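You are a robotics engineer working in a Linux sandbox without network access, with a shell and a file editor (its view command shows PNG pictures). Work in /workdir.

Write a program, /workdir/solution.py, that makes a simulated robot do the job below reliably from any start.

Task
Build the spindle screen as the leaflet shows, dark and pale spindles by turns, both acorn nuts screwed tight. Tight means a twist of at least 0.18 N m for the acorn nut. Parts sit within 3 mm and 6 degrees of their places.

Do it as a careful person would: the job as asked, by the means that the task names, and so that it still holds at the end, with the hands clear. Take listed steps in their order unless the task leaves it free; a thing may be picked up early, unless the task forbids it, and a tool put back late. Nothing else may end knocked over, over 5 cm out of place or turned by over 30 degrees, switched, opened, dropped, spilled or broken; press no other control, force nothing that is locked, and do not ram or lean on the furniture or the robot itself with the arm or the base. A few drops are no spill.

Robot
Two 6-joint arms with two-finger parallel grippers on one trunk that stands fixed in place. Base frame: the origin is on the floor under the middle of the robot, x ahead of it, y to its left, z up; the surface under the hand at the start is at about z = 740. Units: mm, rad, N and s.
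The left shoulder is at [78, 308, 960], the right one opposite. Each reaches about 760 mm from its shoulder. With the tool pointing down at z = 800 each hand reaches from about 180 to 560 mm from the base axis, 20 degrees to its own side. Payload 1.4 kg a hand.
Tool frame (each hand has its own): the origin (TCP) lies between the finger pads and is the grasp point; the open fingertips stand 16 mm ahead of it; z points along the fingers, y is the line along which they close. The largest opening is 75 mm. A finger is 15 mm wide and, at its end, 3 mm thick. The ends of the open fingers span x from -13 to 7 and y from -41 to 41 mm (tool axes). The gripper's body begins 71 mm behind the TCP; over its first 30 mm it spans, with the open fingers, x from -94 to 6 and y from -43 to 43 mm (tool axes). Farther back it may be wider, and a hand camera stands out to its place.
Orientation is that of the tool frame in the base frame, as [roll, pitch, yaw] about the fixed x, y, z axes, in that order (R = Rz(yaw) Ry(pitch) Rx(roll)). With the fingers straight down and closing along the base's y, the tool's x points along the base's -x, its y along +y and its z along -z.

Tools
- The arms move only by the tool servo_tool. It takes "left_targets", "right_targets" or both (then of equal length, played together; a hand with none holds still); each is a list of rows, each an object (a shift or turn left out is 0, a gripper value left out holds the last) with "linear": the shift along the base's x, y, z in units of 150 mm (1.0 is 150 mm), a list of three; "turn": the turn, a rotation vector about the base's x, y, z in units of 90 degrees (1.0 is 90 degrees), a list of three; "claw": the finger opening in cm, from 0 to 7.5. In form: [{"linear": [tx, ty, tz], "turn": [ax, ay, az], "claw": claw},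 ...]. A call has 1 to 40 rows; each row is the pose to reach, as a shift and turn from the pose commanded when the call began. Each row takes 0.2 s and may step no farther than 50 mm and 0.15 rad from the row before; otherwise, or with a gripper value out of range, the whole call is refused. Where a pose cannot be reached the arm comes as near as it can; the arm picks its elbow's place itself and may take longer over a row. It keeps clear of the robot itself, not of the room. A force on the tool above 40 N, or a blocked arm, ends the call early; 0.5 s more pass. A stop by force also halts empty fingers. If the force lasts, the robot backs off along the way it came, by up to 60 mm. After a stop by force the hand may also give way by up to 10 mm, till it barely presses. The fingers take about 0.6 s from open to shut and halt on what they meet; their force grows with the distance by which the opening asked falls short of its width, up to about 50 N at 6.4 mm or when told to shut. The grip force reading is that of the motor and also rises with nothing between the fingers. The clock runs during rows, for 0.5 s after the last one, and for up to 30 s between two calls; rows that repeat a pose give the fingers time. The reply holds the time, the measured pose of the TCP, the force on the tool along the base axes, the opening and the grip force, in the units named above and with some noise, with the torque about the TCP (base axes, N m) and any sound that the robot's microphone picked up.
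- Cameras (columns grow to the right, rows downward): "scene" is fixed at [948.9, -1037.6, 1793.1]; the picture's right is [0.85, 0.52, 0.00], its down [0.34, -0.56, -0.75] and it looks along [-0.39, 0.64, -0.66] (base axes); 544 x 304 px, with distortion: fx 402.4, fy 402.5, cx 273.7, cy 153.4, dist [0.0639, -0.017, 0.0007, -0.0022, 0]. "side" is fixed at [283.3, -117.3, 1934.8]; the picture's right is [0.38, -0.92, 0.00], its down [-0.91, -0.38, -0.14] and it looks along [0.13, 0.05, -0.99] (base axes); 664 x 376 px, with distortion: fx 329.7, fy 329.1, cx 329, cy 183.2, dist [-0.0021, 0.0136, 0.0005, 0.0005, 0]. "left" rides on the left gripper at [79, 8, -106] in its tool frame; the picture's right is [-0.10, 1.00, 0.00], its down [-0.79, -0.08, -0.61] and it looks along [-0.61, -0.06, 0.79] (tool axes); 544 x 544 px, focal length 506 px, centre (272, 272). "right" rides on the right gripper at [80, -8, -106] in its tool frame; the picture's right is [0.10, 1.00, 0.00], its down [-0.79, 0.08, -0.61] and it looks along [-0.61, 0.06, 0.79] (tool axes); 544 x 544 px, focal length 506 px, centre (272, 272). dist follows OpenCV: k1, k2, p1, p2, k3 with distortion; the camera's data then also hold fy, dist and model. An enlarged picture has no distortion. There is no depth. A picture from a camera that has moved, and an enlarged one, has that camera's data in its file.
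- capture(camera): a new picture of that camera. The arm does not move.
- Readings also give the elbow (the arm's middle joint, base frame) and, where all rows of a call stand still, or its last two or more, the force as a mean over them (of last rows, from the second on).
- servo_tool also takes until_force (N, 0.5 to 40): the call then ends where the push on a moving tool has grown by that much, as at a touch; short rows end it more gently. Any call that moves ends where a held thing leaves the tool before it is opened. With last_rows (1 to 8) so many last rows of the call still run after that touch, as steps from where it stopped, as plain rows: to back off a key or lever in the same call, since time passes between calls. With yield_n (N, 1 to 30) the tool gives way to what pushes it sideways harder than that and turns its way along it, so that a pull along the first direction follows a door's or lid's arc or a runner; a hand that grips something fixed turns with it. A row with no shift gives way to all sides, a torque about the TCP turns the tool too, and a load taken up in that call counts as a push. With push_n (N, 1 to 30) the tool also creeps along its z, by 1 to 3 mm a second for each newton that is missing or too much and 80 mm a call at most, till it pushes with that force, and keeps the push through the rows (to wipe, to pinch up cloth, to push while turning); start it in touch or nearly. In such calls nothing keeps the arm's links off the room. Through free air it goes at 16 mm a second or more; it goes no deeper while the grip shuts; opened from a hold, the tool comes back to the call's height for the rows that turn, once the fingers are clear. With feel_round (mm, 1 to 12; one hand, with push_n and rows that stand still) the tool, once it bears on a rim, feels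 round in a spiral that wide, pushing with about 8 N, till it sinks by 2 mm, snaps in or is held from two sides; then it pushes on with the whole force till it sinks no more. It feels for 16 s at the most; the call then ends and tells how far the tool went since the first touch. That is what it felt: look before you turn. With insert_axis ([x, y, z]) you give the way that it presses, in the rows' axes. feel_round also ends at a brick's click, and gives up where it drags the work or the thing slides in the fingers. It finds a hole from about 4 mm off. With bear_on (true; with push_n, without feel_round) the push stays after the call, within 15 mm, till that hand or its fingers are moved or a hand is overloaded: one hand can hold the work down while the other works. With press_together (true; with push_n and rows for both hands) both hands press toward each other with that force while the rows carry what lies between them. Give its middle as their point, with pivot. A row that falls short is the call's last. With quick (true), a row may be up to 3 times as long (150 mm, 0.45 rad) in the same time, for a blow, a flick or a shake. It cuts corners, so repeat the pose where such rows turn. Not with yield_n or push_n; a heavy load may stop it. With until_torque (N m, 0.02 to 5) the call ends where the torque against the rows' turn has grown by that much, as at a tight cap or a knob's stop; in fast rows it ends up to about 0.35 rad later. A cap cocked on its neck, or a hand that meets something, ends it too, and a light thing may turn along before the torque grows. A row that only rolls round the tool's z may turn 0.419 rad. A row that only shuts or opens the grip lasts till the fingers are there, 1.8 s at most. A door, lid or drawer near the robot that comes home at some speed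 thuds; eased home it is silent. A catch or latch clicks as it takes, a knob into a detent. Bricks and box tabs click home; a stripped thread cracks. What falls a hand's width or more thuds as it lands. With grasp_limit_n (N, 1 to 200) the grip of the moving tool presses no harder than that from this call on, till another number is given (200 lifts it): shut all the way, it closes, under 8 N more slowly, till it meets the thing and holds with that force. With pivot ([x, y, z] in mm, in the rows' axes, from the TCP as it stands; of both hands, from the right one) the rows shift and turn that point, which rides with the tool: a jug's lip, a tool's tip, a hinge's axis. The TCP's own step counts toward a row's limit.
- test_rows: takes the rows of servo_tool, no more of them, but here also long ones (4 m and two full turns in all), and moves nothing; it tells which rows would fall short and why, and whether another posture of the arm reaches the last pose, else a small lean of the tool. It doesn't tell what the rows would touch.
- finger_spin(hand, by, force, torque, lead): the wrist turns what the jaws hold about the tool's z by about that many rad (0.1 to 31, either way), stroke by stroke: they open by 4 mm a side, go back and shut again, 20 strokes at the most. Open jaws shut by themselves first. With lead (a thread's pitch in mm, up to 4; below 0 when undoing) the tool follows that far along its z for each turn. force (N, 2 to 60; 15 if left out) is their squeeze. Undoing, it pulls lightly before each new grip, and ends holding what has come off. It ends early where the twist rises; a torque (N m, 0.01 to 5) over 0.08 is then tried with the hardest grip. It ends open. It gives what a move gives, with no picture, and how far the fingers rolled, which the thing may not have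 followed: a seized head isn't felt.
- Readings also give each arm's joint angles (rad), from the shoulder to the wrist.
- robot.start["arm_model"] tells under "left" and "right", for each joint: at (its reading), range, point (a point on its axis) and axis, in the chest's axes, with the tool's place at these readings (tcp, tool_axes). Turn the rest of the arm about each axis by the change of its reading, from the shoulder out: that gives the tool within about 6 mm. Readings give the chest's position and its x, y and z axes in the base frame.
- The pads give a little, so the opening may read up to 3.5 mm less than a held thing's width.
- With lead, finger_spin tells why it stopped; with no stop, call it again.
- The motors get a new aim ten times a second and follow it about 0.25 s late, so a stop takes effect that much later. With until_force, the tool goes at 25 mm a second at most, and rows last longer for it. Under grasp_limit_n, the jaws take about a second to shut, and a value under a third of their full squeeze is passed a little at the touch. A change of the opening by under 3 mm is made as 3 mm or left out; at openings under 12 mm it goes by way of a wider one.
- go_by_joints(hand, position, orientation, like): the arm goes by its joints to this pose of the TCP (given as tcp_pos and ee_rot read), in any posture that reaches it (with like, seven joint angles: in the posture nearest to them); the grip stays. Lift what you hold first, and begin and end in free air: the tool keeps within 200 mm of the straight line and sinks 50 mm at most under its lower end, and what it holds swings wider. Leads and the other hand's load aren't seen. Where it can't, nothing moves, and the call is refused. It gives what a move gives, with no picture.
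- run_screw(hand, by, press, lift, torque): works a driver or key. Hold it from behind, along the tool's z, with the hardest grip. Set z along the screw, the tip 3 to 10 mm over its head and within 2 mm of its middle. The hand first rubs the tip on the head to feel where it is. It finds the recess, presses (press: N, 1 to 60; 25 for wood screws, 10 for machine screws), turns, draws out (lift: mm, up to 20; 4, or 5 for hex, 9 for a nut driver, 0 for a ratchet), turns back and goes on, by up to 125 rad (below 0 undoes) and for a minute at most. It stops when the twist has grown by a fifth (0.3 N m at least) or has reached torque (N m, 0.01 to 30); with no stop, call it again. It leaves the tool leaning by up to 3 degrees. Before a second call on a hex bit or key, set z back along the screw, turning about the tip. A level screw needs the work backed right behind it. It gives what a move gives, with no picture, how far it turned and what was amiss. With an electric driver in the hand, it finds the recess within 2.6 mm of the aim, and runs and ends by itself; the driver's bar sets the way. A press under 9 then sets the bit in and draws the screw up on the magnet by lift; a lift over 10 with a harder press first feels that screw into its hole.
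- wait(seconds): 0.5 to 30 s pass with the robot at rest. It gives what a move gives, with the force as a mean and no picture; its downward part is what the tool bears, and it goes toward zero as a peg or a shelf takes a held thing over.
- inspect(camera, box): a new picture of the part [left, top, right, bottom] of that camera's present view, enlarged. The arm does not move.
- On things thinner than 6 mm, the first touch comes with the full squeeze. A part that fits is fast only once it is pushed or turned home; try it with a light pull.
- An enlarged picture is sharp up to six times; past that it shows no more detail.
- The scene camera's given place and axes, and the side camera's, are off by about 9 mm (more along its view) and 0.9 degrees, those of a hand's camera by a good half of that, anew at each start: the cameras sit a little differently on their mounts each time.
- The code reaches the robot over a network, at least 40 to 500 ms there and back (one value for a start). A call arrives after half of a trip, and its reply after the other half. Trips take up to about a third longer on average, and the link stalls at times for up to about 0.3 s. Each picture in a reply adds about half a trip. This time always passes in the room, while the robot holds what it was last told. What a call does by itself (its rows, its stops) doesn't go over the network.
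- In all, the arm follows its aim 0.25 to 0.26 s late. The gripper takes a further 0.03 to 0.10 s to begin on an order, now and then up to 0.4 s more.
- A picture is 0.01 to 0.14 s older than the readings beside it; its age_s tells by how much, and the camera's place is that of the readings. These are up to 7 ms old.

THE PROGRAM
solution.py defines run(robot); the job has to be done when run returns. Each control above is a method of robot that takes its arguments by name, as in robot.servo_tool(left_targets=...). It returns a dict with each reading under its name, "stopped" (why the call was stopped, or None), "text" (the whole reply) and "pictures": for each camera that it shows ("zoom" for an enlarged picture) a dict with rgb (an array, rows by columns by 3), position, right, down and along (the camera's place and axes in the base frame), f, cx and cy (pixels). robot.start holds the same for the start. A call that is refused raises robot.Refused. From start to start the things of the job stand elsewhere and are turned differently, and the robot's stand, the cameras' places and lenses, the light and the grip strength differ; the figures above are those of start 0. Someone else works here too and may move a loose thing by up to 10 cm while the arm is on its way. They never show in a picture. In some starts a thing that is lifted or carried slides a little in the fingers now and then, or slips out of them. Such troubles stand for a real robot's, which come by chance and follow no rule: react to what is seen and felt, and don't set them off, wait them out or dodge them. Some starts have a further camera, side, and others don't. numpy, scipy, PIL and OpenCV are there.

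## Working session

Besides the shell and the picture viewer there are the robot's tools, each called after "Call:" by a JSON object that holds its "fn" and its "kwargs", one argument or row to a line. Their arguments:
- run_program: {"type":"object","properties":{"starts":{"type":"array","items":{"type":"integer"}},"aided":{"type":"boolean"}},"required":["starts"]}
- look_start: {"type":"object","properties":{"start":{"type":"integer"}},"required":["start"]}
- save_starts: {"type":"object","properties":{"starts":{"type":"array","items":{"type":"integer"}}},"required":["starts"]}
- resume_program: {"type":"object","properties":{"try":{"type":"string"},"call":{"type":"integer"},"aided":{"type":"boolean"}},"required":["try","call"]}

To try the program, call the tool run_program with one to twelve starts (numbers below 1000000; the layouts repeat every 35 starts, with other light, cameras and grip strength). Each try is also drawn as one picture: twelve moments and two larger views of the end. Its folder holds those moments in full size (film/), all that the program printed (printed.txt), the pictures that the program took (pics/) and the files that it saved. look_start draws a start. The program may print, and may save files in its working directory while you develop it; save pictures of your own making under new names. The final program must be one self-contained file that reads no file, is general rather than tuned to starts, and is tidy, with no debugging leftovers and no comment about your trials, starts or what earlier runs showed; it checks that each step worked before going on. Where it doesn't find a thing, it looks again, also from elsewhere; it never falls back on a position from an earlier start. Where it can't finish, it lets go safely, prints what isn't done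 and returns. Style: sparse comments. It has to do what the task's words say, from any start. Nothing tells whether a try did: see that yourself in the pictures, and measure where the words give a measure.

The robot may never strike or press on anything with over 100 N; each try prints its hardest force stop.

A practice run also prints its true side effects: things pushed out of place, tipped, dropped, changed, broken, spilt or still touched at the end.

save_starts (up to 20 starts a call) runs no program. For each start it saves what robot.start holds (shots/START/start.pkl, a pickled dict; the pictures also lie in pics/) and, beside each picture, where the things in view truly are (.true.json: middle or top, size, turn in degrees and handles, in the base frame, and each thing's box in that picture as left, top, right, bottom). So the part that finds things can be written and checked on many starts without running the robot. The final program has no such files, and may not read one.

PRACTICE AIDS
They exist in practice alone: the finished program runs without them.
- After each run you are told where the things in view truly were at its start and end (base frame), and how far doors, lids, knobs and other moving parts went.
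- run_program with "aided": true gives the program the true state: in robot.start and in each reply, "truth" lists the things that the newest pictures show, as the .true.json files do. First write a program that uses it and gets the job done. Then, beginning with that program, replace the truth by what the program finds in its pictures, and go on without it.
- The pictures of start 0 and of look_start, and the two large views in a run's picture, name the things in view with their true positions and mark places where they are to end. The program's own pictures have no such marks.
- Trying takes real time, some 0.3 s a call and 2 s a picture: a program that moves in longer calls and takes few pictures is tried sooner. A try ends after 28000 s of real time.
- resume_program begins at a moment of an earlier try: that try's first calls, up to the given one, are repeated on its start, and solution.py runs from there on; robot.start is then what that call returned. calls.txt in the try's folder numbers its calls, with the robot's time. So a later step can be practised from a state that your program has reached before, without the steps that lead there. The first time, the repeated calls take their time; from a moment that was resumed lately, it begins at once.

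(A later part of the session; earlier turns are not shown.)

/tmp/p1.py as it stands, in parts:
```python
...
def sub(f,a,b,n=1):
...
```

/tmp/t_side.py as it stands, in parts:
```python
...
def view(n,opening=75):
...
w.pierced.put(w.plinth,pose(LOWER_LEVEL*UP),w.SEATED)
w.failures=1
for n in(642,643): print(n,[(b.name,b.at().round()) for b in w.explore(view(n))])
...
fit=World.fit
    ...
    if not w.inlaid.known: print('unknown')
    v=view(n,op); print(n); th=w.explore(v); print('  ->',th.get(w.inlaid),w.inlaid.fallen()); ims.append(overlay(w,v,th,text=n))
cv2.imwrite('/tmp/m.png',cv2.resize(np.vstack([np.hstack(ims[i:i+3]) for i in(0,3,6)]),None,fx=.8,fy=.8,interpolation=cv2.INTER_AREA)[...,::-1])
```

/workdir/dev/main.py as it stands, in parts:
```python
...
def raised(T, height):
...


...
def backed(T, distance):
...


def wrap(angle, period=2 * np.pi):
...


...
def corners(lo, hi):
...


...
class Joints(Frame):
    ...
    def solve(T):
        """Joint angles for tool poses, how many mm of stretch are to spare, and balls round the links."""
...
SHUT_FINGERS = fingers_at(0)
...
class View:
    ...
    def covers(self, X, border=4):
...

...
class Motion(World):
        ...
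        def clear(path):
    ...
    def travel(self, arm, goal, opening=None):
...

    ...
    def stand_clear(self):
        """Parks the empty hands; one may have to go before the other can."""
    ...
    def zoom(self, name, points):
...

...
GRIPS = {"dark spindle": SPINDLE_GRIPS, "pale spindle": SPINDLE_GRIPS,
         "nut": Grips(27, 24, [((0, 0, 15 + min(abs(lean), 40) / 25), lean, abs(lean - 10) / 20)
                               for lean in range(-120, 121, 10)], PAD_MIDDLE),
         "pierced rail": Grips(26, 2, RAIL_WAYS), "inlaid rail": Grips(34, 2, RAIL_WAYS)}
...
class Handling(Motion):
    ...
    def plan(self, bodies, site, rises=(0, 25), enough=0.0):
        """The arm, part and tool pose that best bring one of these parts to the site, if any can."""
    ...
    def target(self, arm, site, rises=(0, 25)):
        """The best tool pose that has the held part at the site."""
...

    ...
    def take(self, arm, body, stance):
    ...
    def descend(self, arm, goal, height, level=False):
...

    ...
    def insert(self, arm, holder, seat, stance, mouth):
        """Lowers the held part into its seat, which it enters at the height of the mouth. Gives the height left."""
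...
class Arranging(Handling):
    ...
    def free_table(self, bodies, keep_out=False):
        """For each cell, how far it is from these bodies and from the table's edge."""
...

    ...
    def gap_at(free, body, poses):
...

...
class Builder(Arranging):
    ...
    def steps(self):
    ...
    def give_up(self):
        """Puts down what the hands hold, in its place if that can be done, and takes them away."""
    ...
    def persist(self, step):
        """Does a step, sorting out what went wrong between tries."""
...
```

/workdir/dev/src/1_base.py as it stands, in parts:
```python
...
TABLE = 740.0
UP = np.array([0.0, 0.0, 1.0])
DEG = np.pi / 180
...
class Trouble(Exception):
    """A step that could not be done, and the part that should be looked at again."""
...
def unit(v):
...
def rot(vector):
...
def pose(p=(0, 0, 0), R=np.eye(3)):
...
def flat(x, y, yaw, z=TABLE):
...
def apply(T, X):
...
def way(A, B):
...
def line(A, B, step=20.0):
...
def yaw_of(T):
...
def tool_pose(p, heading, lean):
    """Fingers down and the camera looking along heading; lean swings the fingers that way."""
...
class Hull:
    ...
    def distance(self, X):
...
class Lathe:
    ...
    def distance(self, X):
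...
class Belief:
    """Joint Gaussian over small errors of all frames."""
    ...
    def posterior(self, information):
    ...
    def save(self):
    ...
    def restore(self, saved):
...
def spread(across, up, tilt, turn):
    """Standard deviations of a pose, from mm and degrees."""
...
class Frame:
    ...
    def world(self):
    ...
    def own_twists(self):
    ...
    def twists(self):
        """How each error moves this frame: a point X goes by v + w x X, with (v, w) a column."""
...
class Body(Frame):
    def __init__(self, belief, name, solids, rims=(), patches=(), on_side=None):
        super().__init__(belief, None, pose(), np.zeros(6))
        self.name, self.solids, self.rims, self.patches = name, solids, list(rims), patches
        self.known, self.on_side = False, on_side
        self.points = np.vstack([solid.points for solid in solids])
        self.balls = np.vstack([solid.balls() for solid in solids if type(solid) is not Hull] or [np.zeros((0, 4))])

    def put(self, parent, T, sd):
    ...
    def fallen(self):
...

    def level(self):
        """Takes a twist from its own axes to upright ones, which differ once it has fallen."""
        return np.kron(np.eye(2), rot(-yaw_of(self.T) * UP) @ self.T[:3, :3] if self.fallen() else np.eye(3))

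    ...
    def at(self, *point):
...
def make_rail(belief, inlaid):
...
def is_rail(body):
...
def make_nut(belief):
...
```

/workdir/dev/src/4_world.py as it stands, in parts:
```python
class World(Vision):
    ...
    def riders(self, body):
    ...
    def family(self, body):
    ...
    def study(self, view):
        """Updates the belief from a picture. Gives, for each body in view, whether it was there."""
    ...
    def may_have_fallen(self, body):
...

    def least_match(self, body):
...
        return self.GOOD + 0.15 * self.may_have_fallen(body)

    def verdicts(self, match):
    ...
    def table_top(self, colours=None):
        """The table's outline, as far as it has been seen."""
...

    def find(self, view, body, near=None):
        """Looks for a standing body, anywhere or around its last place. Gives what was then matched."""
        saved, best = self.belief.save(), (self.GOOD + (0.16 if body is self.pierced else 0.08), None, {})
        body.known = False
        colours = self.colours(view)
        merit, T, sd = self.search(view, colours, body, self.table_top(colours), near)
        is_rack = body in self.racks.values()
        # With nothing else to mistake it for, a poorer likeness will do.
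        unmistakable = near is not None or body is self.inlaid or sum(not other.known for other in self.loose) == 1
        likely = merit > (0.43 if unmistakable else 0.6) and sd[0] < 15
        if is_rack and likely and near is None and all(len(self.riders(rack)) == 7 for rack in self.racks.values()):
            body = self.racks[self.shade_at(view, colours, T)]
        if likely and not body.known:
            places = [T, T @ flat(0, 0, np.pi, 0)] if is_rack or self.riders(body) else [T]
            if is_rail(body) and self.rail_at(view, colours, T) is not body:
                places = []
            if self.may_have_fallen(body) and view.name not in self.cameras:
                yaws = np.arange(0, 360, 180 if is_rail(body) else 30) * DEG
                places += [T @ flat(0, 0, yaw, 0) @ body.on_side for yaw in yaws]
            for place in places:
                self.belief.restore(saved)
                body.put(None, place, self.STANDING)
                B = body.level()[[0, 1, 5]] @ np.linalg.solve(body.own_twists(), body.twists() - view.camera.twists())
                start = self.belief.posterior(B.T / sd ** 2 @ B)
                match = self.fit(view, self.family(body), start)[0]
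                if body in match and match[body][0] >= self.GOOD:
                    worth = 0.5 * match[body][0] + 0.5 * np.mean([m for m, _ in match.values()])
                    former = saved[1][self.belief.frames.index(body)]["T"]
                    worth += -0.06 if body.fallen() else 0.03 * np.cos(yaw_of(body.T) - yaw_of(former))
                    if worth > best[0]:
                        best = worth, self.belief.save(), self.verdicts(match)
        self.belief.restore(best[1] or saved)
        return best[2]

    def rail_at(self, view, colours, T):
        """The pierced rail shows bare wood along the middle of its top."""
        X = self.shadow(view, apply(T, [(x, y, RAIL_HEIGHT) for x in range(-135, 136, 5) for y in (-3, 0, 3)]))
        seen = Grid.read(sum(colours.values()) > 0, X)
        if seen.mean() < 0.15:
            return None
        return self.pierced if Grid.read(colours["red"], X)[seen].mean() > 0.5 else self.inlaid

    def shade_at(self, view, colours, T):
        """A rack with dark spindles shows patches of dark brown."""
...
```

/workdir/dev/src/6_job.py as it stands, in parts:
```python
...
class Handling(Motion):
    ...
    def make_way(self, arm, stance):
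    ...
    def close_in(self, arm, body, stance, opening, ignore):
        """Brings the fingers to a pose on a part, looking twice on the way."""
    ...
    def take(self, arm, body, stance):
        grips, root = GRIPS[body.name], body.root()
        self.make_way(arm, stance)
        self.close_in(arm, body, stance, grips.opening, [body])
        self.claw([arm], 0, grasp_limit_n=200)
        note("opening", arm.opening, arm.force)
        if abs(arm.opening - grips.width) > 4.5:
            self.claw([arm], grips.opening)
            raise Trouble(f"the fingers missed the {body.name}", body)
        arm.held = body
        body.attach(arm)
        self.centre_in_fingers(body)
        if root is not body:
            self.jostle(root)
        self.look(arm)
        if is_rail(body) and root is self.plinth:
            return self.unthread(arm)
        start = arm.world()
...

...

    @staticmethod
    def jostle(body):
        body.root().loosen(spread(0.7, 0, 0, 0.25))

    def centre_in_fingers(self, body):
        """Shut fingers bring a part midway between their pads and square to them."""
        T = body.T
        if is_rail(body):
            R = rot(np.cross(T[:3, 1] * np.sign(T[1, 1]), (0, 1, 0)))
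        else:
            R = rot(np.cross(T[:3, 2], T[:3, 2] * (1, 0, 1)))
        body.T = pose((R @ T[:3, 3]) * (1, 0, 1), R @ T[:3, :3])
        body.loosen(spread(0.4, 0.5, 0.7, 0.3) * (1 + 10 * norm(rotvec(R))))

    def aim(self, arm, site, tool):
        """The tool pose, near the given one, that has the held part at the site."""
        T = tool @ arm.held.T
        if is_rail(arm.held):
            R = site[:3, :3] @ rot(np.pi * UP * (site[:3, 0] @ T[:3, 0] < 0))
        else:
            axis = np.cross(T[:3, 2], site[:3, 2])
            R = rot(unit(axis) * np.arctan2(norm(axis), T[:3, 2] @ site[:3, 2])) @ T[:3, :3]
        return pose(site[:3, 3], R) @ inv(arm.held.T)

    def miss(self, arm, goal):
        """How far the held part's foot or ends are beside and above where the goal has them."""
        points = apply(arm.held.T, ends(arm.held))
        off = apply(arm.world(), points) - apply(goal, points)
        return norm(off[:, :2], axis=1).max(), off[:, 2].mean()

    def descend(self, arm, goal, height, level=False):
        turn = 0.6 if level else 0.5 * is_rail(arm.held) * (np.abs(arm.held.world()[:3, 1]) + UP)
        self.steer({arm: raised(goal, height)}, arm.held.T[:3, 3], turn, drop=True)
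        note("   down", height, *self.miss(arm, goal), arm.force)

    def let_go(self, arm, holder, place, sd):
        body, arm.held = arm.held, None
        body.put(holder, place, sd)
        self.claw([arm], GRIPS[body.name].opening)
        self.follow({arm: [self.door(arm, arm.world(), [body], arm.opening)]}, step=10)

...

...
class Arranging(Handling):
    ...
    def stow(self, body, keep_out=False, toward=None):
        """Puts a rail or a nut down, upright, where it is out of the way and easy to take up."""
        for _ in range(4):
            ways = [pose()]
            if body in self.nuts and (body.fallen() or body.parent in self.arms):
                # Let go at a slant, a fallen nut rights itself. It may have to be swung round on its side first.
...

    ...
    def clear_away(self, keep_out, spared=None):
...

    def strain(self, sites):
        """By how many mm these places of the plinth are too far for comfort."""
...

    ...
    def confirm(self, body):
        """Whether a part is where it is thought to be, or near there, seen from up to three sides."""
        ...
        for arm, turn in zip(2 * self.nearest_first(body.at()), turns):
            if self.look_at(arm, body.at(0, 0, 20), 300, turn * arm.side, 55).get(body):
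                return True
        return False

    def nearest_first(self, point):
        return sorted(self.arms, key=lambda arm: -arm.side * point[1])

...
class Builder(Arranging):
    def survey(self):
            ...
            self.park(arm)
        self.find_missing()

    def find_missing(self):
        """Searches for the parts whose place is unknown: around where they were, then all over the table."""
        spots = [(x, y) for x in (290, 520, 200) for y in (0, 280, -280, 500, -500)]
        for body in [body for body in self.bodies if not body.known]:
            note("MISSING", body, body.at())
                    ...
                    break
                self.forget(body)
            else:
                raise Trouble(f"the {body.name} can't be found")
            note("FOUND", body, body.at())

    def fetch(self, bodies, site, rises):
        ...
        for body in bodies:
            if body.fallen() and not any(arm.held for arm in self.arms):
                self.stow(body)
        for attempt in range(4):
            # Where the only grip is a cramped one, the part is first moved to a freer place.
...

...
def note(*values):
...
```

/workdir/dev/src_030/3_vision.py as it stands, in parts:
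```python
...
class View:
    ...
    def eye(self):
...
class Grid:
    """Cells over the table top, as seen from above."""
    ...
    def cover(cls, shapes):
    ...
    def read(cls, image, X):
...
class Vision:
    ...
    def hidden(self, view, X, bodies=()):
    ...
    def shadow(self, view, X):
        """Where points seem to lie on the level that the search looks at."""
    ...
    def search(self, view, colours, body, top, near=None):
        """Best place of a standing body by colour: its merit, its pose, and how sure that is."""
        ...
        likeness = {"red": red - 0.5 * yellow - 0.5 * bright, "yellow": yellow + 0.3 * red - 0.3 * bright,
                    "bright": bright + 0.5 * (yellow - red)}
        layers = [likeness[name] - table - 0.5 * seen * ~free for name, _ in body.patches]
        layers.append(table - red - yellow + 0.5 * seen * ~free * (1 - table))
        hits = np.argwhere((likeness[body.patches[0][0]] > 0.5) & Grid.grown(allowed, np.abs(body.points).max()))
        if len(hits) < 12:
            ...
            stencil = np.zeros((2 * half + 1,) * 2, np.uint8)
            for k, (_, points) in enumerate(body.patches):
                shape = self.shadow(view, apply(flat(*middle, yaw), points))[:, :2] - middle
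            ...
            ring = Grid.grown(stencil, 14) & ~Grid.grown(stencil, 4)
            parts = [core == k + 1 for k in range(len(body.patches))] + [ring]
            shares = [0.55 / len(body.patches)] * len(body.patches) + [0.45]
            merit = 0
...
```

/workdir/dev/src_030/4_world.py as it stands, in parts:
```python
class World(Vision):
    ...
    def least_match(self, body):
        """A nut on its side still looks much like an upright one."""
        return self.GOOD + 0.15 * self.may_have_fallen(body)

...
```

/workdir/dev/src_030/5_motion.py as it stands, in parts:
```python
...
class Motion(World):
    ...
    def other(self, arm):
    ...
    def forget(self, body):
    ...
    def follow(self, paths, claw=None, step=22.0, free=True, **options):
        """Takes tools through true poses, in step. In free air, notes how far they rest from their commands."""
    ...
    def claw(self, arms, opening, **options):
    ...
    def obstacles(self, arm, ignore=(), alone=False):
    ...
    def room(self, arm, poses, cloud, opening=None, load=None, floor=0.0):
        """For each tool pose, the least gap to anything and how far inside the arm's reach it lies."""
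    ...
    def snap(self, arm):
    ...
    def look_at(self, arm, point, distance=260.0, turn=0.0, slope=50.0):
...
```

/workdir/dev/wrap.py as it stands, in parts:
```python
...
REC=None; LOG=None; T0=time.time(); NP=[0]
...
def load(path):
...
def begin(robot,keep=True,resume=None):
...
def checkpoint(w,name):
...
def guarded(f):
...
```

View /tmp/m.png

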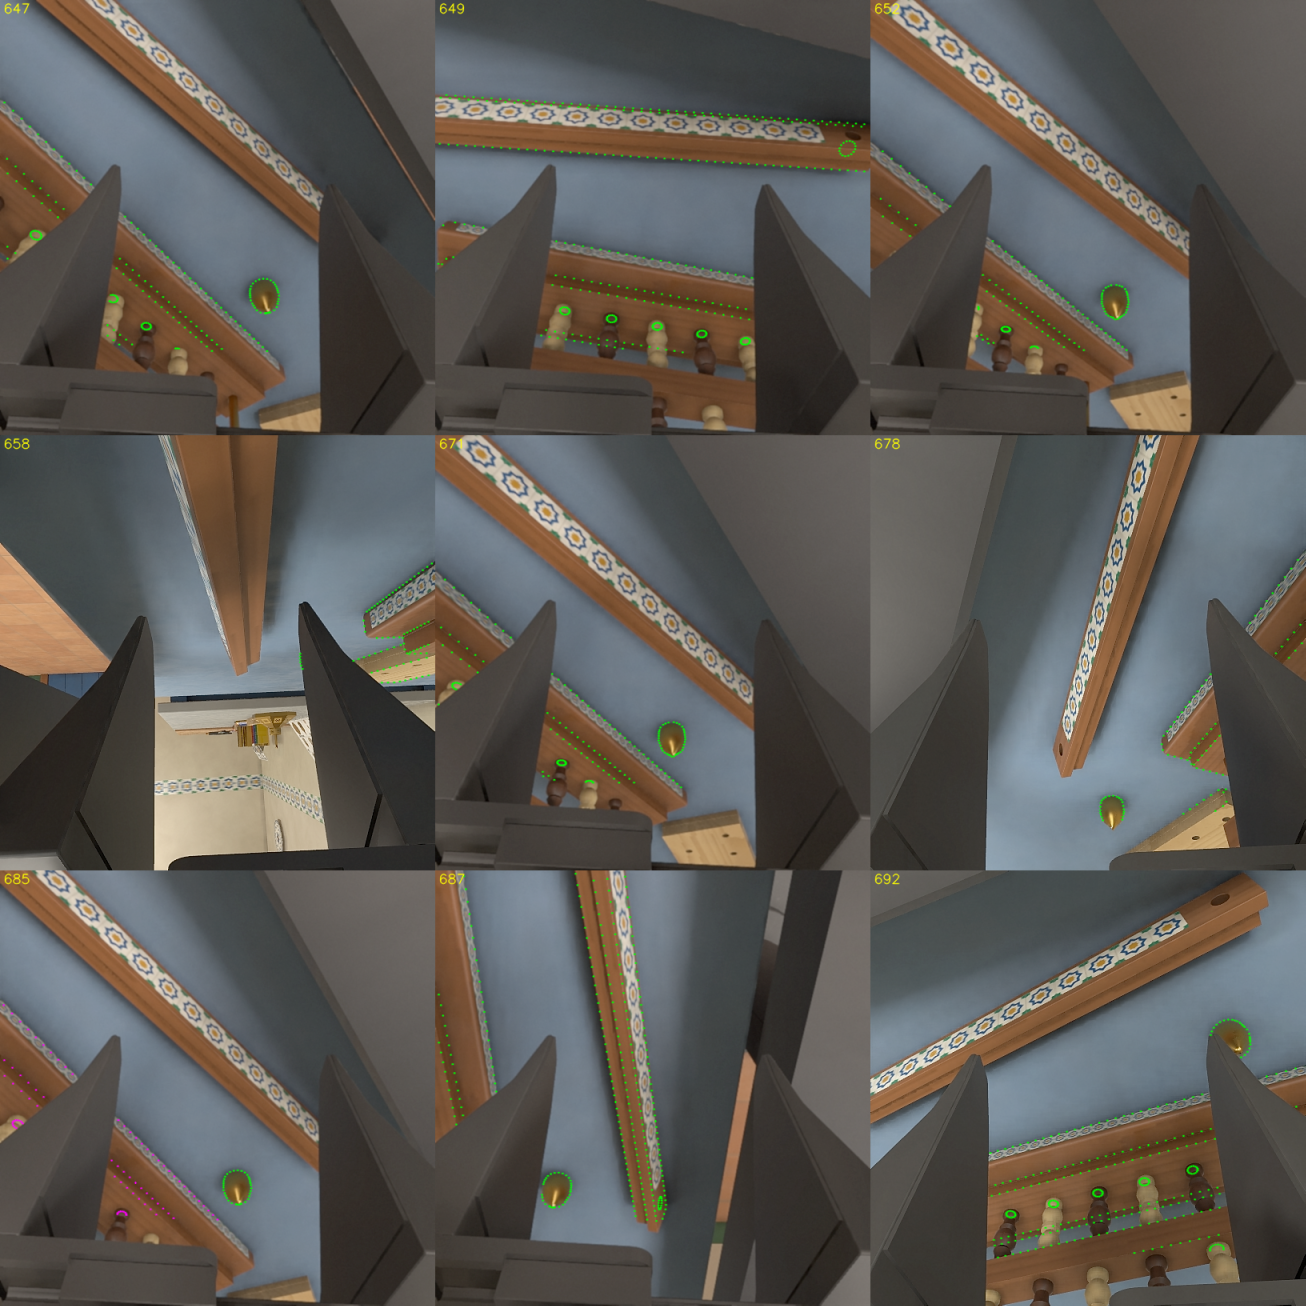

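```bash
cd /workdir; cat > /tmp/p20.py <<'E'
exec(open('/tmp/p1.py').read().split("sub('1_base.py'")[0])
sub('1_base.py','self.known, self.on_side = False, on_side','self.known, self.dropped, self.on_side = False, False, on_side')
sub('1_base.py','''    def level(self):
''','''    def ground(self):
        """The upright frame on the table under a loose body, whichever way up it lies."""
        T = self.T @ inv(self.on_side) if self.fallen() else self.T
        return flat(*T[:2, 3], yaw_of(T))

    def level(self):
''')
sub('3_vision.py','''                    "bright": bright + 0.5 * (yellow - red)}
        layers = [likeness[name] - table - 0.5 * seen * ~free for name, _ in body.patches]
''','''                    "bright": bright + 0.5 * (yellow - red), "any": red + bright}
        patches = [("any", body.points)] if body.dropped and len(body.patches) > 1 else body.patches
        layers = [likeness[name] - table - 0.5 * seen * ~free for name, _ in patches]
''')
sub('3_vision.py','likeness[body.patches[0][0]]','likeness[patches[0][0]]')
sub('3_vision.py','enumerate(body.patches)','enumerate(patches)')
sub('3_vision.py','range(len(body.patches))','range(len(patches))')
sub('3_vision.py','[0.55 / len(body.patches)] * len(body.patches)','[0.55 / len(patches)] * len(patches)')
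sub('4_world.py','''        return self.failures > 0 and body.on_side is not None and body.parent is None
''','''        return body.parent is None and (body.dropped if is_rail(body) else self.failures > 0 and body in self.nuts)
''')
sub('4_world.py','''        """A part on its side still looks much like an upright one."""
        return self.GOOD + 0.15 * self.may_have_fallen(body)''','''        """A nut on its side still looks much like an upright one."""
        return self.GOOD + 0.15 * (body in self.nuts and self.may_have_fallen(body))''')
s=open('/workdir/dev/src/4_world.py').read()
a=s.index('    def find(self'); b=s.index('    def rail_at(')
new='''    def find(self, view, body, near=None):
        """Looks for a loose body, anywhere or around its last place. Gives what was then matched."""
        known, body.known = body.known, False
        colours = self.colours(view)
        merit, T, sd = self.search(view, colours, body, self.table_top(colours), near)
        body.known = known
        # With nothing else to mistake it for, a poorer likeness will do.
        unmistakable = near is not None or body is self.inlaid or sum(not other.known for other in self.loose) == 1
        if merit <= (0.43 if unmistakable else 0.6) or sd[0] >= 15:
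            return {}
        if is_rail(body) and not body.dropped and self.rail_at(view, colours, T) is not body:
            return {}
        if body in self.racks.values() and near is None and all(len(self.riders(r)) == 7 for r in self.racks.values()):
            body = self.racks[self.shade_at(view, colours, T)]
        return {} if body.known and near is None else self.lay(view, body, T, sd)

    def lay(self, view, body, T, sd):
        """Tries the ways in which a body may rest at this place, and keeps the best that fits."""
        saved, best = self.belief.save(), (self.GOOD + (0.16 if body is self.pierced else 0.08), None, {})
        former = yaw_of(body.T)
        places = [T, T @ flat(0, 0, np.pi, 0)] if body in self.racks.values() or self.riders(body) else [T]
        if self.may_have_fallen(body) and (is_rail(body) or view.name not in self.cameras):
            yaws = np.arange(0, 360, 180 if is_rail(body) else 30) * DEG
            places += [T @ flat(0, 0, yaw, 0) @ body.on_side for yaw in yaws]
        for place in places:
            self.belief.restore(saved)
            body.put(None, place, self.STANDING)
            B = body.level()[[0, 1, 5]] @ np.linalg.solve(body.own_twists(), body.twists() - view.camera.twists())
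            match = self.fit(view, self.family(body), self.belief.posterior(B.T / sd ** 2 @ B))[0]
            if body in match and match[body][0] >= self.GOOD and not self.overlaps(body):
                worth = 0.5 * match[body][0] + 0.5 * np.mean([m for m, _ in match.values()])
                worth += -0.06 if body.fallen() else 0.03 * np.cos(yaw_of(body.T) - former)
                if body is self.inlaid and body.dropped:
                    worth += self.inlay_match(view) - 0.85
                note("      lay", body, body.fallen(), worth) if body.dropped else None
                if worth > best[0]:
                    best = worth, self.belief.save(), self.verdicts(match)
        self.belief.restore(best[1] or saved)
        return best[2]

    def overlaps(self, nut):
        """A rack's corner can pass for a nut, but no nut stands where a rack does."""
        return nut in self.nuts and any(rack.solids[0].distance(apply(inv(rack.world()), nut.at(0, 0, 14))) < 6
                                        for rack in self.racks.values() if rack.known)

    def inlay_match(self, view):
        """The share of the inlaid rail's visible surface that shows inlay and wood where they should be."""
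        rail, colours = self.inlaid, self.colours(view)
        faces = [(y, 23, 0, 1) for y in (-6, 0, 6)] + [(y, -1, 0, -1) for y in (-7, 0, 7)]
        faces += [(side * y, z, side, 0) for side in (1, -1) for y, z in ((18, 17), (14, 4), (14, 9))]
        x, y, z, ny, nz = np.array([(x, *face) for x in range(-135, 136, 5) for face in faces], float).T
        X = apply(rail.world(), np.c_[x, y, z])
        facing = (np.c_[0 * x, ny, nz] @ rail.world()[:3, :3].T * unit(view.eye() - X)).sum(1)
        cells = self.shadow(view, X)
        weight = np.maximum(facing, 0) * ~self.hidden(view, X, [rail]) * Grid.read(sum(colours.values()) > 0, cells)
        return np.average(Grid.read(colours["red"], cells) == (nz < 1), weights=weight + 1e-9)

'''
open('/workdir/dev/src/4_world.py','w').write(s[:a]+new+s[b:])
sub('5_motion.py','''                self.forget(body)
                self.claw([arm], 40)''','''                self.forget(body)
                body.dropped = True
                self.claw([arm], 40)''')
sub('6_job.py','''            self.claw([arm], grips.opening)
            raise Trouble(f"the fingers missed the {body.name}", body)
        arm.held = body
''','''            self.claw([arm], grips.opening)
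            body.dropped = True
            raise Trouble(f"the fingers missed the {body.name}", body)
        arm.held, body.dropped = body, False
''')
s=open('/workdir/dev/src/6_job.py').read()
a=s.index('    @staticmethod\n    def hook('); b=s.index('    def strain(')
new='''    @staticmethod
    def hook(rail, out, depth, tilt, turn, lean):
        """A tool pose with the tips of the shut fingers this deep behind a rail, just clear of it."""
        R = rot(np.cross(UP, out) * tilt) @ tool_pose((0, 0, 0), yaw_of(rail.world()) + turn, lean)[:3, :3]
        tips = np.vstack([finger.points for finger in SHUT_FINGERS[::2]]) @ R.T
        surface = np.vstack([np.linspace(a, b, 40) for a, b in itertools.combinations(tips, 2)])
        lowest, points = tips[:, 2].min(), rail.points @ rail.world()[:3, :3].T
        front = (surface[surface[:, 2] < lowest + depth] @ out).max()
        middle = tips[tips[:, 2] < lowest + depth].mean(0) @ rail.world()[:3, 0] * rail.world()[:3, 0]
        edge = rail.at() + points[:, 2].max() * UP + (points @ out).min() * out
        return pose(edge - (depth + lowest) * UP - middle - (front + 3) * out, R)

    def shove(self, rail, out, depth, tilts, stroke, site):
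        """Hooks shut fingers behind a rail, and makes a stroke that is to leave it at the site."""
        swept = [rail.world(), site, pose(12 * out) @ site]
        self.clear_away(Grid.cover([np.vstack([apply(T, rail.points) for T in swept])]), rail)
        ways = np.array(list(itertools.product(tilts, range(0, 360, 15), (-15, 0, 15, 30)))) * DEG
        poses = np.array([self.hook(rail, out, depth, *angles) for angles in ways])
        costs = 4 * ways[:, 0] + 1.5 * np.abs(np.sin(ways[:, 1])) + 2 * np.abs(ways[:, 2])
        merits = []
        for arm in self.arms:
            gap, reach = self.room(arm, poses, self.obstacles(arm, [rail], alone=True), 0, floor=-3)
            end_gap, end_reach = self.room(arm, pose(stroke) @ poses, self.obstacles(arm, [rail], alone=True), 0, floor=-5)
            variety = self.random.uniform(0, self.failures, len(costs))
            merits.append(np.min([2 * gap, 2 * end_gap, reach / 3 - 2, end_reach / 3 - 2], 0).clip(None, 12)
                          - costs + variety)
        side, k = np.unravel_index(np.argmax(merits), np.shape(merits))
        arm = self.arms[side]
        note("SHOVE", arm.name, np.degrees(ways[k]), np.max(merits))
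        self.make_way(arm, poses[k])
        self.close_in(arm, rail, poses[k], 0, [])
        self.follow({arm: line(arm.world(), pose(stroke) @ arm.world(), 5)}, free=False)
        note("   shoved", arm.force)
        rail.put(None, site, spread(5, 0.05, 0.03, 3))
        upright = rot(np.cross(out, UP) * max(ways[k, 0], 0)) @ poses[k][:3, :3]
        away = [pose(-6 * out) @ arm.world(), pose(15 * UP - 6 * out) @ arm.world(),
                pose(arm.world()[:3, 3] + 50 * UP + 25 * out * (ways[k, 0] > 0), upright)]
        self.follow({arm: away}, step=10)
        if not self.confirm(rail):
            raise Trouble(f"the {rail.name} is not where it was pushed to", rail)
        note("   now", rail.at(), np.degrees(yaw_of(rail.T)), rail.fallen())

    def draw_out(self, rail):
        """Pulls a rail forward that lies too close to the robot's platform."""
        out = rail.world()[:3, 1] * np.sign(rail.world()[0, 1])
        pull = (240 - rail.at()[0]) * out
        self.shove(rail, out, 7, range(10, 61, 5), pull + 3 * out - 2 * UP, pose(pull) @ rail.world())

    def tip_up(self, rail):
        """Tips a rail from its side back onto its base, with a rising stroke against its upper edge."""
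        ground = rail.ground()
        out, height = ground[:3, 1], apply(rail.world(), rail.points)[:, 2].max() - TABLE
        self.shove(rail, out, 0.4 * height, range(-20, 21, 5), 38 * out + 15 * UP, ground @ pose((0, 23, 0)))

'''
open('/workdir/dev/src/6_job.py','w').write(s[:a]+new+s[b:])
sub('6_job.py','''            if self.look_at(arm, body.at(0, 0, 20), 300, turn * arm.side, 55).get(body):
                return True
''','''            if self.look_at(arm, body.at(0, 0, 20), 300, turn * arm.side, 55).get(body):
                if not is_rail(body) or not self.may_have_fallen(body):
                    return True
                if self.lay(self.snap(arm), body, body.ground(), np.array([3, 5, 1.5 * DEG])):
                    return True
''')
sub('6_job.py','''        """Puts a rail or a nut down, upright, where it is out of the way and easy to take up."""
''','''        """Puts a rail or a nut down, upright, where it is out of the way and easy to take up."""
        if is_rail(body) and body.fallen():
            raise Trouble(f"the {body.name} lies on its side")
''')
sub('6_job.py','''            if body.fallen() and not any(arm.held for arm in self.arms):
                self.stow(body)
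''','''            if body.fallen() and not any(arm.held for arm in self.arms):
                self.stow(body)
''')
sub('6_job.py','''        self.find_missing()
        if self.riders(self.plinth) and not any(arm.held for arm in self.arms):
''','''        self.find_missing()
        for rail in 3 * [self.pierced, self.inlaid]:
            if rail.fallen() and not any(arm.held for arm in self.arms):
                self.tip_up(rail)
        if self.riders(self.plinth) and not any(arm.held for arm in self.arms):
''')
E
python /tmp/p20.py && sh dev/build.sh
sed -i 's/^w.failures=1/w.failures=1; w.inlaid.dropped=True; M.note=lambda *a:print(*[getattr(x,"name",x) for x in a])/' /tmp/t_side.py
sed -i "s/th=w.explore(v); print('  ->'/th=w.explore(v); print('   relay'); w.inlaid.known and th.update(w.lay(v,w.inlaid,w.inlaid.ground(),np.array([3,5,1.5*DEG]))); print('  ->'/" /tmp/t_side.py
python /tmp/t_side.py | tail -n +14; grep -n "def distance" -A6 dev/src/1_base.py | head -30
```

```text
{<main.Body object at 0x7f9deb1023c0>: np.True_} [417.66 -15.74 740.  ]
      lay inlaid rail True 0.8816666826133254
642 [('plinth', array([417., -16., 740.])), ('pierced rail', array([417., -16., 832.])), ('dark rack', array([409., 333., 740.])), ('pale rack', array([ 501., -369.,  740.])), ('inlaid rail', array([264., -76., 752.])), ('nut', array([ 368., -334.,  740.])), ('nut', array([320.,  79., 740.]))]
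643 [('plinth', array([417., -16., 740.])), ('pierced rail', array([417., -16., 832.])), ('inlaid rail', array([264., -76., 752.])), ('dark rack', array([409., 333., 740.])), ('pale rack', array([ 501., -369.,  740.])), ('nut', array([ 368., -334.,  740.])), ('nut', array([321.,  79., 740.]))]
647
      fit 21 roll 73 yaw -81 0.46 151 sur 5 [263.8 -77.  752.4]
      fit 2 roll 73 yaw -81 0.46 151 sur 4 [263.9 -76.6 752.4]
   relay
      fit 1 roll 0 yaw -81 0.69 111 sur 0 [251.1 -80.  740. ]
      lay inlaid rail False 0.17565661366260887
      fit 1 roll 73 yaw -81 0.58 151 sur 0 [263.1 -76.9 752.4]
      lay inlaid rail True 0.6727814309603029
      fit 1 roll 73 yaw 99 0.44 163 sur 0 [248.3 -78.9 752.4]
      lay inlaid rail True 0.5117973614195415
  -> True True
649
      fit 21 roll 73 yaw -81 0.77 216 sur 7 [263.9 -76.  752.4]
   relay
      fit 1 roll -0 yaw -81 0.76 163 sur 0 [252.1 -76.  740. ]
      lay inlaid rail False 0.27953280586078655
      fit 1 roll 73 yaw -81 0.78 217 sur 0 [263.8 -75.9 752.4]
      lay inlaid rail True 0.8734101289519384
      fit 1 roll 73 yaw 99 0.42 152 sur 0 [249.3 -78.3 752.4]
  -> True True
652
      fit 21 roll 73 yaw -81 0.83 184 sur 3 [263.9 -76.2 752.4]
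   relay
      fit 1 roll 0 yaw -81 0.43 172 sur 0 [251.8 -77.9 740. ]
      lay inlaid rail False 0.01992486018061418
      fit 1 roll 73 yaw -81 0.82 184 sur 0 [263.9 -76.1 752.4]
      lay inlaid rail True 0.9115225903402013
      fit 1 roll 73 yaw 99 0.40 180 sur 0 [235.7 -80.8 752.4]
  -> True True
658
      fit 21 roll 73 yaw -81 0.64 343 sur 4 [264.2 -76.2 752.4]
   relay
      fit 1 roll 0 yaw -81 0.49 179 sur 0 [262.8 -79.7 740. ]
      lay inlaid rail False 0.05212037363908423
      fit 1 roll 73 yaw -81 0.60 342 sur 1 [264.4 -75.4 752.4]
      lay inlaid rail True 0.4622876732808232
      fit 1 roll 73 yaw 99 0.54 344 sur 0 [249.  -67.3 752.4]
      lay inlaid rail True 0.4213784806122354
  -> True True
671
      fit 21 roll 73 yaw -81 0.50 188 sur 8 [264.4 -76.1 752.4]
   relay
      fit 1 roll -0 yaw -81 0.59 182 sur 0 [255.8 -76.1 740. ]
      lay inlaid rail False 0.18455654300018232
      fit 1 roll 73 yaw -81 0.83 192 sur 0 [267.8 -75.5 752.4]
      lay inlaid rail True 0.9174953930282781
      fit 1 roll 73 yaw 99 0.51 188 sur 0 [239.7 -80.2 752.4]
      lay inlaid rail True -0.05538894004720918
  -> True True
678
      fit 21 roll 73 yaw -81 0.19 225 sur 2 [263.8 -76.2 752.4]
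      fit 1 roll 73 yaw -81 0.79 226 sur 2 [268.5 -75.6 752.4]
   relay
      fit 1 roll -0 yaw -81 0.60 168 sur 0 [256.3 -78.2 740. ]
      lay inlaid rail False 0.10118587509868748
      fit 1 roll 73 yaw -81 0.79 226 sur 0 [268.4 -75.4 752.4]
      lay inlaid rail True 0.8771435251619094
      fit 1 roll 73 yaw 99 0.42 212 sur 0 [252.8 -75.3 752.4]
  -> True True
685
      fit 21 roll 73 yaw -81 0.30 183 sur 4 [265.6 -77.  752.4]
      fit 1 roll 73 yaw -81 0.75 189 sur 2 [268.4 -76.  752.4]
   relay
      fit 1 roll -0 yaw -81 0.94 132 sur 1 [256.8 -78.4 740. ]
      lay inlaid rail False 0.4516187628181061
      fit 1 roll 73 yaw -81 0.77 189 sur 0 [268.4 -76.  752.4]
      lay inlaid rail True 0.8565026753414948
      fit 1 roll 73 yaw 99 0.26 144 sur 0 [253.8 -78.2 752.4]
  -> True True
687
      fit 21 roll 73 yaw -81 0.33 206 sur 5 [264.  -76.1 752.4]
      fit 1 roll 73 yaw -81 0.66 206 sur 2 [268.4 -74.9 752.4]
   relay
      fit 1 roll 0 yaw -81 0.24 158 sur 0 [259.5 -80.6 740. ]
      fit 1 roll 73 yaw -81 0.66 206 sur 0 [268.5 -74.7 752.4]
      lay inlaid rail True 0.7505280012840774
      fit 1 roll 73 yaw 99 0.63 189 sur 0 [254.9 -79.1 752.4]
      lay inlaid rail True 0.7218573797175595
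  -> True True
692
      fit 21 roll 73 yaw -81 0.21 216 sur 13 [264.5 -76.5 752.4]
      fit 1 roll 73 yaw -81 0.80 219 sur 2 [268.5 -74.6 752.4]
   relay
      fit 1 roll -0 yaw -80 0.38 160 sur 0 [256.7 -73.2 740. ]
      fit 1 roll 73 yaw -81 0.80 219 sur 0 [268.5 -74.7 752.4]
      lay inlaid rail True 0.8883682720183494
      fit 1 roll 73 yaw 99 0.39 198 sur 0 [254.4 -83.7 752.4]
  -> True True
148:    def distance(self, X):
149-        return self.heights(X).max(-1)
150-
151-    def hides(self, X, eye, skin=0.05):
152-        a, b = self.heights(X) + skin, self.heights(eye) + skin
153-        t = a / np.where(np.abs(a - b) < 1e-9, 1e-9, a - b)
154-        enter, leave = np.where(a > 0, t, 0).max(1), np.where(b > 0, t, 1).min(1)
--
241:    def distance(self, X):
242-        X = X - self.at
243-        beyond = np.maximum(self.z[0] - X[..., 2], X[..., 2] - self.z[-1])
244-        return np.maximum(np.hypot(X[..., 0], X[..., 1]) - np.interp(X[..., 2], self.levels, self.radii), beyond)
245-
246-    def hides(self, X, eye):
247-        P, d = X - self.at, eye - X
```

View /tmp/m.png

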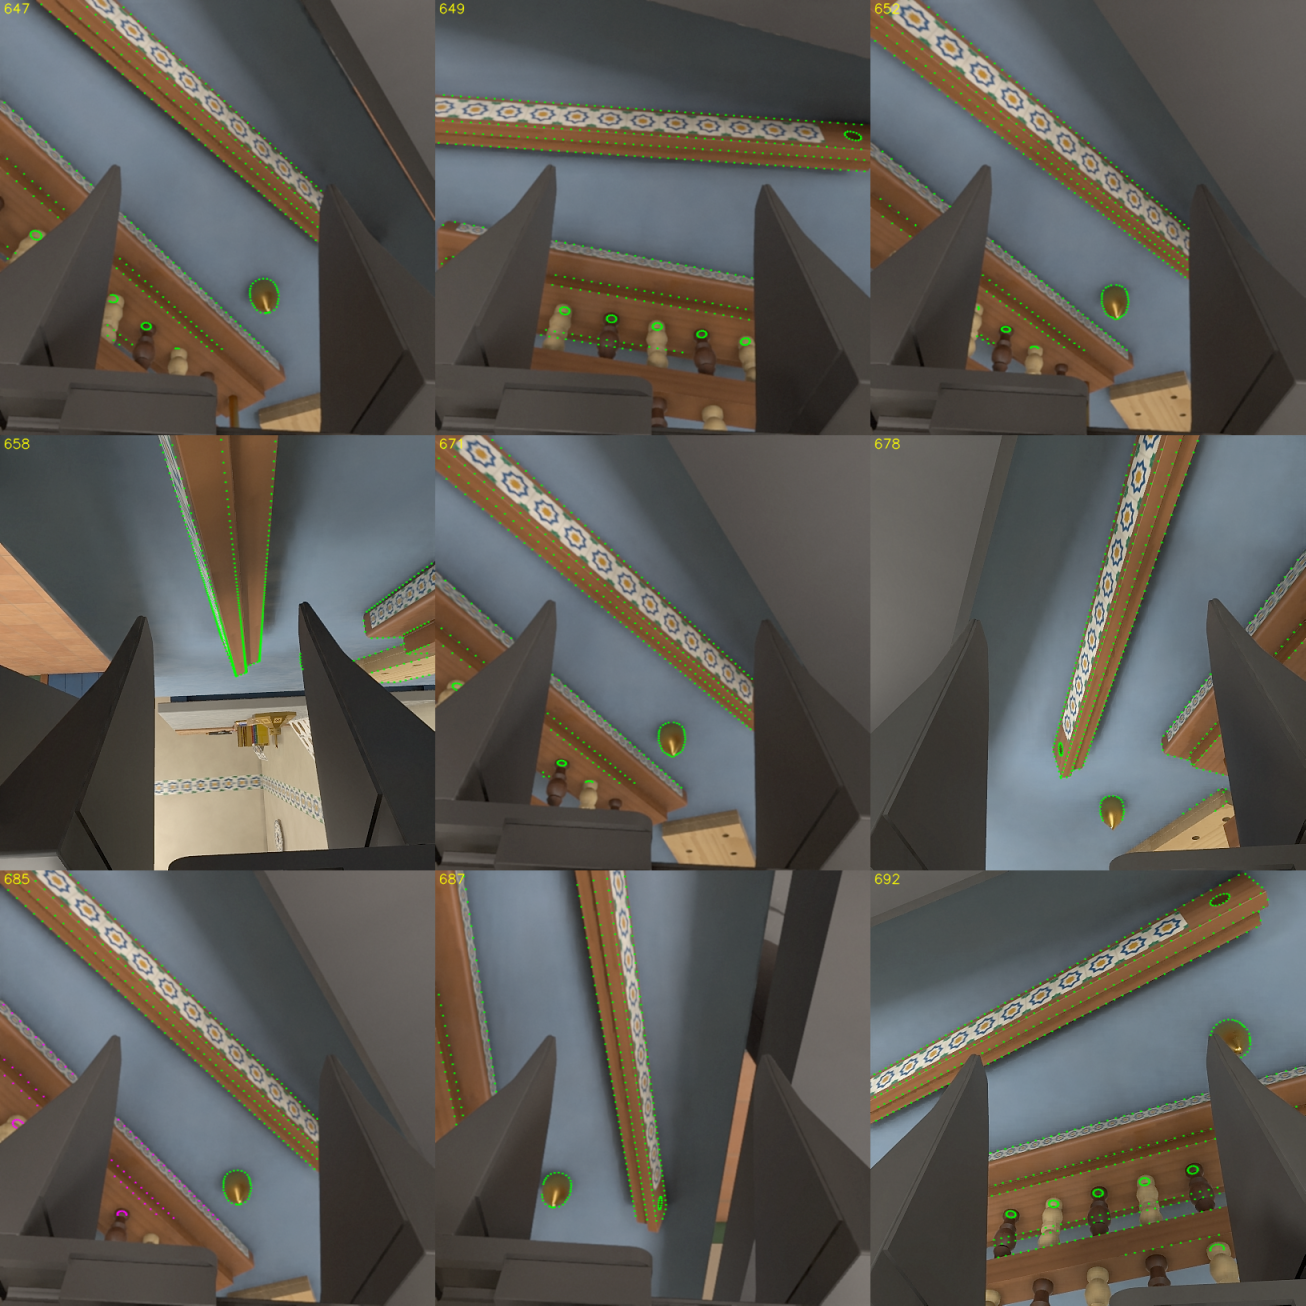

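```bash
cd /workdir; nproc; cat > /tmp/t_fp.py <<'E'
import sys; sys.path.insert(0,'/workdir/dev')
from wrap import *
import wrap
from multiprocessing import Pool
def fix(w):
    b=Belief(); side={x.name:x.on_side for x in (make_rail(b,0),make_rail(b,1),make_nut(b))}
    for x in w.bodies: x.on_side=side.get(x.name); x.dropped=False
def job(f):
    try: w,v=load(f)
    except Exception as e: return []
    if v.name in w.cameras: return []
    fix(w); out=[]
    c=[r for r in(w.pierced,w.inlaid) if r.known and r.parent is None and v.covers(r.at(0,0,20),130) and 240<norm(v.eye()-r.at())<520]
    if not c: return []
    L=[]; M.note=lambda *a:L.append((a[2],round(a[3],2)))
    th=w.study(v)
    for r in c:
        if th.get(r):
            s=w.belief.save(); r.dropped=True; L.clear(); T=r.T
            ok=w.lay(v,r,r.ground(),np.array([3,5,1.5*DEG]))
            out.append((f[14:],r.name,bool(ok),bool(r.fallen()),list(L),round(way(T,r.T),1))); w.belief.restore(s); r.dropped=False
    return out
if __name__=='__main__':
    fs=[f for d in sorted(glob.glob('/workdir/runs/027_*')) for f in sorted(glob.glob(d+'/ov/*.pkl'))[:34]]
    R=sum(Pool().map(job,fs,4),[])
    for n in('pierced rail','inlaid rail'):
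        r=[x for x in R if x[1]==n]; print(n,len(r),'lost',sum(not x[2] for x in r),'fallen',sum(x[3] for x in r))
        m=[max([v for f,v in x[4] if not f]+[0])-max([v for f,v in x[4] if f]+[0]) for x in r]; print(np.percentile(m,[0,5,25,50]))
    for x in R:
        if not x[2] or x[3]: print(x)
E
timeout 560 python /tmp/t_fp.py
```

```text
2
pierced rail 11 lost 0 fallen 0
[0.34 0.42 0.54 0.67]
inlaid rail 7 lost 0 fallen 0
[0.8  0.81 0.86 1.11]
```

```bash
cd /workdir; sed -i 's/v.covers(r.at(0,0,20),130) and 240/v.covers(r.at(0,0,20),30) and 200/; s/\[:34\]/[:70]/' /tmp/t_fp.py; timeout 570 python /tmp/t_fp.py
```

```text
pierced rail 38 lost 0 fallen 0
[0.34 0.36 0.45 0.57]
inlaid rail 44 lost 0 fallen 0
[0.5  0.69 0.94 1.05]
```

```bash
cd /workdir; cat > dev/t_side.py <<'E'
import sys; sys.path.insert(0,'/workdir/dev')
from wrap import *
import wrap as W
import main as M
def truth_of(w,rail):
    for name in w.cameras: w.zoom(name,rail.at()+corners((-200,-250,0),(200,250,100)))
    for t in (W.REC.truth or []) if isinstance(W.REC.truth,list) else (W.REC.truth or {}).get('things',[]):
        if t['name']==rail.name: note('TRUTH',{k:v for k,v in t.items() if k!='box'})
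def topple(w,rail,sign):
    free=w.free_table([o for o in w.loose if o is not rail and o.parent is None])
    here=rail.world(); yaws=yaw_of(here)+M.wrap(np.arange(60,121,15)*DEG-yaw_of(here),np.pi)
    sites=np.array([flat(x,y,yaw) for x in range(250,490,10) for y in range(-300,301,30) for yaw in yaws])
    gap=w.gap_at(free,rail,sites); cost=-np.minimum(gap,50)/5+np.abs(sites[:,1,3])/200+99*(gap<25)+np.abs(sites[:,0,0])
    for _ in range(25):
        k=cost.argmin()
        if cost[k]>50: break
        cost+=2*(norm(sites[:,:2,3]-sites[k,:2,3],axis=1)<40)
        for roll,h in((58,24),(54,36),(54,55)):
            s=-np.sign(sites[k][0,1])*sign
            site=sites[k]@pose(h*UP,rot((-s*roll*DEG,0,0)))
            saved=GRIPS[rail.name].turns
            if (c:=w.plan([rail],site)):
                arm=c[0]; w.take(*c); stance=w.target(arm,site)
                if stance is None: w.stow(rail); return False
                note('TOPPLE',rail,sign,roll,h,site[:3,3],(stance@rail.T)[:3,2]); w.make_way(arm,stance); w.travel(arm,raised(stance,20))
                for hh in(10,2,0): w.descend(arm,stance,hh,level=True)
                arm.held=None; w.forget(rail); rail.dropped=True; w.claw([arm],GRIPS[rail.name].opening+6)
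                w.follow({arm:[backed(arm.world(),45),raised(backed(arm.world(),45),30)]},step=10)
                return True
    return False
def run(robot,resume=None):
    w=begin(robot,resume=resume)
    def job():
        for k,(name,step) in enumerate(list(w.steps())[:2] if not resume else []):
            w.persist(step); checkpoint(w,'%02d'%(k+1))
        for n,(rail,sign) in enumerate([(w.inlaid,1),(w.pierced,1),(w.inlaid,-1),(w.pierced,-1)]):
            note('=====',rail,sign); S={'done':False}
            def step():
                if not S['done']:
                    if rail.at()[0]<232 and not w.plan([rail],flat(300,0,np.pi/2)): w.draw_out(rail)
                    ok=topple(w,rail,sign); S['done']=True
                    if not ok: note('CANNOT TOPPLE'); return
                    w.stand_clear(); truth_of(w,rail); checkpoint(w,'t%d'%n)
                    raise Trouble('toppled')
                note('RESULT',rail,rail.fallen(),rail.at()); w.stand_clear(); truth_of(w,rail); rail.dropped=False
            try: w.persist(step)
            except Trouble as e: note('GAVE UP',e); w.give_up(); return
    guarded(job)
E
cat dev/mock.py | head -50; cp dev/t_side.py solution.py
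```

```text
"""kinematic mock: perfect vision, no forces; checks the planning on all layouts"""
import sys,traceback; sys.path.insert(0,'/workdir/dev')
from util import *
LAY=pickle.load(open('/workdir/dev/lay.pkl','rb'))
VERB=[False]
class Fake:
    class Refused(Exception): pass
    def __init__(s,st):
        s.start=st; s.t=0; s.n=0; s.pics=0; s.T={a:pose(st[a+'_tcp_pos'],Rotation.from_euler('xyz',st[a+'_ee_rot']).as_matrix()) for a in('left','right')}; s.o={'left':75,'right':75}; s.tw=0; s.turn=0; s.shut={}; s.tight=0
    def servo_tool(s,**k):
        s.n+=1; s.t+=0.8; s.tw=0; rows=0
        for a in s.w.arms:
            R=k.get(a.name+'_targets')
            if not R: continue
            assert len(R)<=40; rows=len(R); prev=np.zeros(6); T0=s.T[a.name]; P=T0
            for r in R:
                c=np.r_[np.array(r['linear'])*150,np.array(r['turn'])*np.pi/2]; T=shifted(T0,c); d=difference(P,T); P=T; m=3 if k.get('quick') else 1
                if norm(d[:3])>50*m or norm(d[3:])>0.15*m: raise s.Refused('row %s'%d)
                if 'claw' in r:
                    o=r['claw']*10
                    if o==0 and s.shut.get(a.name): o=s.o[a.name]
                    elif o==0:
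                        o=0; p=a.world()[:3,3]
                        if min(x.distance(apply(inv(s.w.plinth.world()),p[None]))[0] for x in s.w.plinth.solids[2:])<3 and p[2]<TABLE+180: o=9
                        else:
                            b=min([b for b in s.w.bodies if b.name in GRIPS],key=lambda b:min(x.distance(apply(inv(b.world()),p[None]))[0] for x in b.solids))
                            if min(x.distance(apply(inv(b.world()),p[None]))[0] for x in b.solids)<6: o=GRIPS[b.name].width-1
                    s.o[a.name]=o; s.shut[a.name]=r['claw']==0
            s.T[a.name]=P
            s.tw=0.5*s.tight
        s.t+=0.2*rows
        out={'stopped':None,'text':''}
        for a,T in s.T.items(): out.update({a+'_tcp_pos':T[:3,3],a+'_ee_rot':Rotation.from_matrix(T[:3,:3]).as_euler('xyz'),a+'_opening':s.o[a],a+'_wrist_force':[0,0,0],a+'_gripper_force':40*bool(s.shut.get(a)),a+'_moment':[0,0,s.tw]})
        return out
class Mock(Builder):
    def snap(s,arm): s.robot.pics+=1; s.robot.t+=0.4; return None
    def zoom(s,*a): return None
    def calibrate_camera(s,*a): return True
    def study(s,v): return {b:True for b in s.bodies if b.known}
    explore=study
    def screw(s,nut,height=None,snug=False):
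        s.robot.tight=not height
        super().screw(nut,height,snug); return 0
def make(s,seed=0):
    st=pickle.load(open('/workdir/shots/%d/start.pkl'%s,'rb')); r=Fake(st); w=Mock(r); r.w=w; TP=truth(s); L=LAY[s]
    for b in w.loose[:5]: b.put(None,flat(*TP[b.name][:2,3],yaw_of(TP[b.name])),np.zeros(6)+1e-3)
    nuts=[n for n in L['nuts']]
    w.bare=np.zeros(Grid.SHAPE,bool); X=Grid.points(0); w.bare=(X[...,0]>L['edge'])&(abs(X[...,1])<600)&(X[...,0]<L['edge']+620)
    rg=np.random.default_rng(seed)
    for k,n in enumerate(w.nuts):
```

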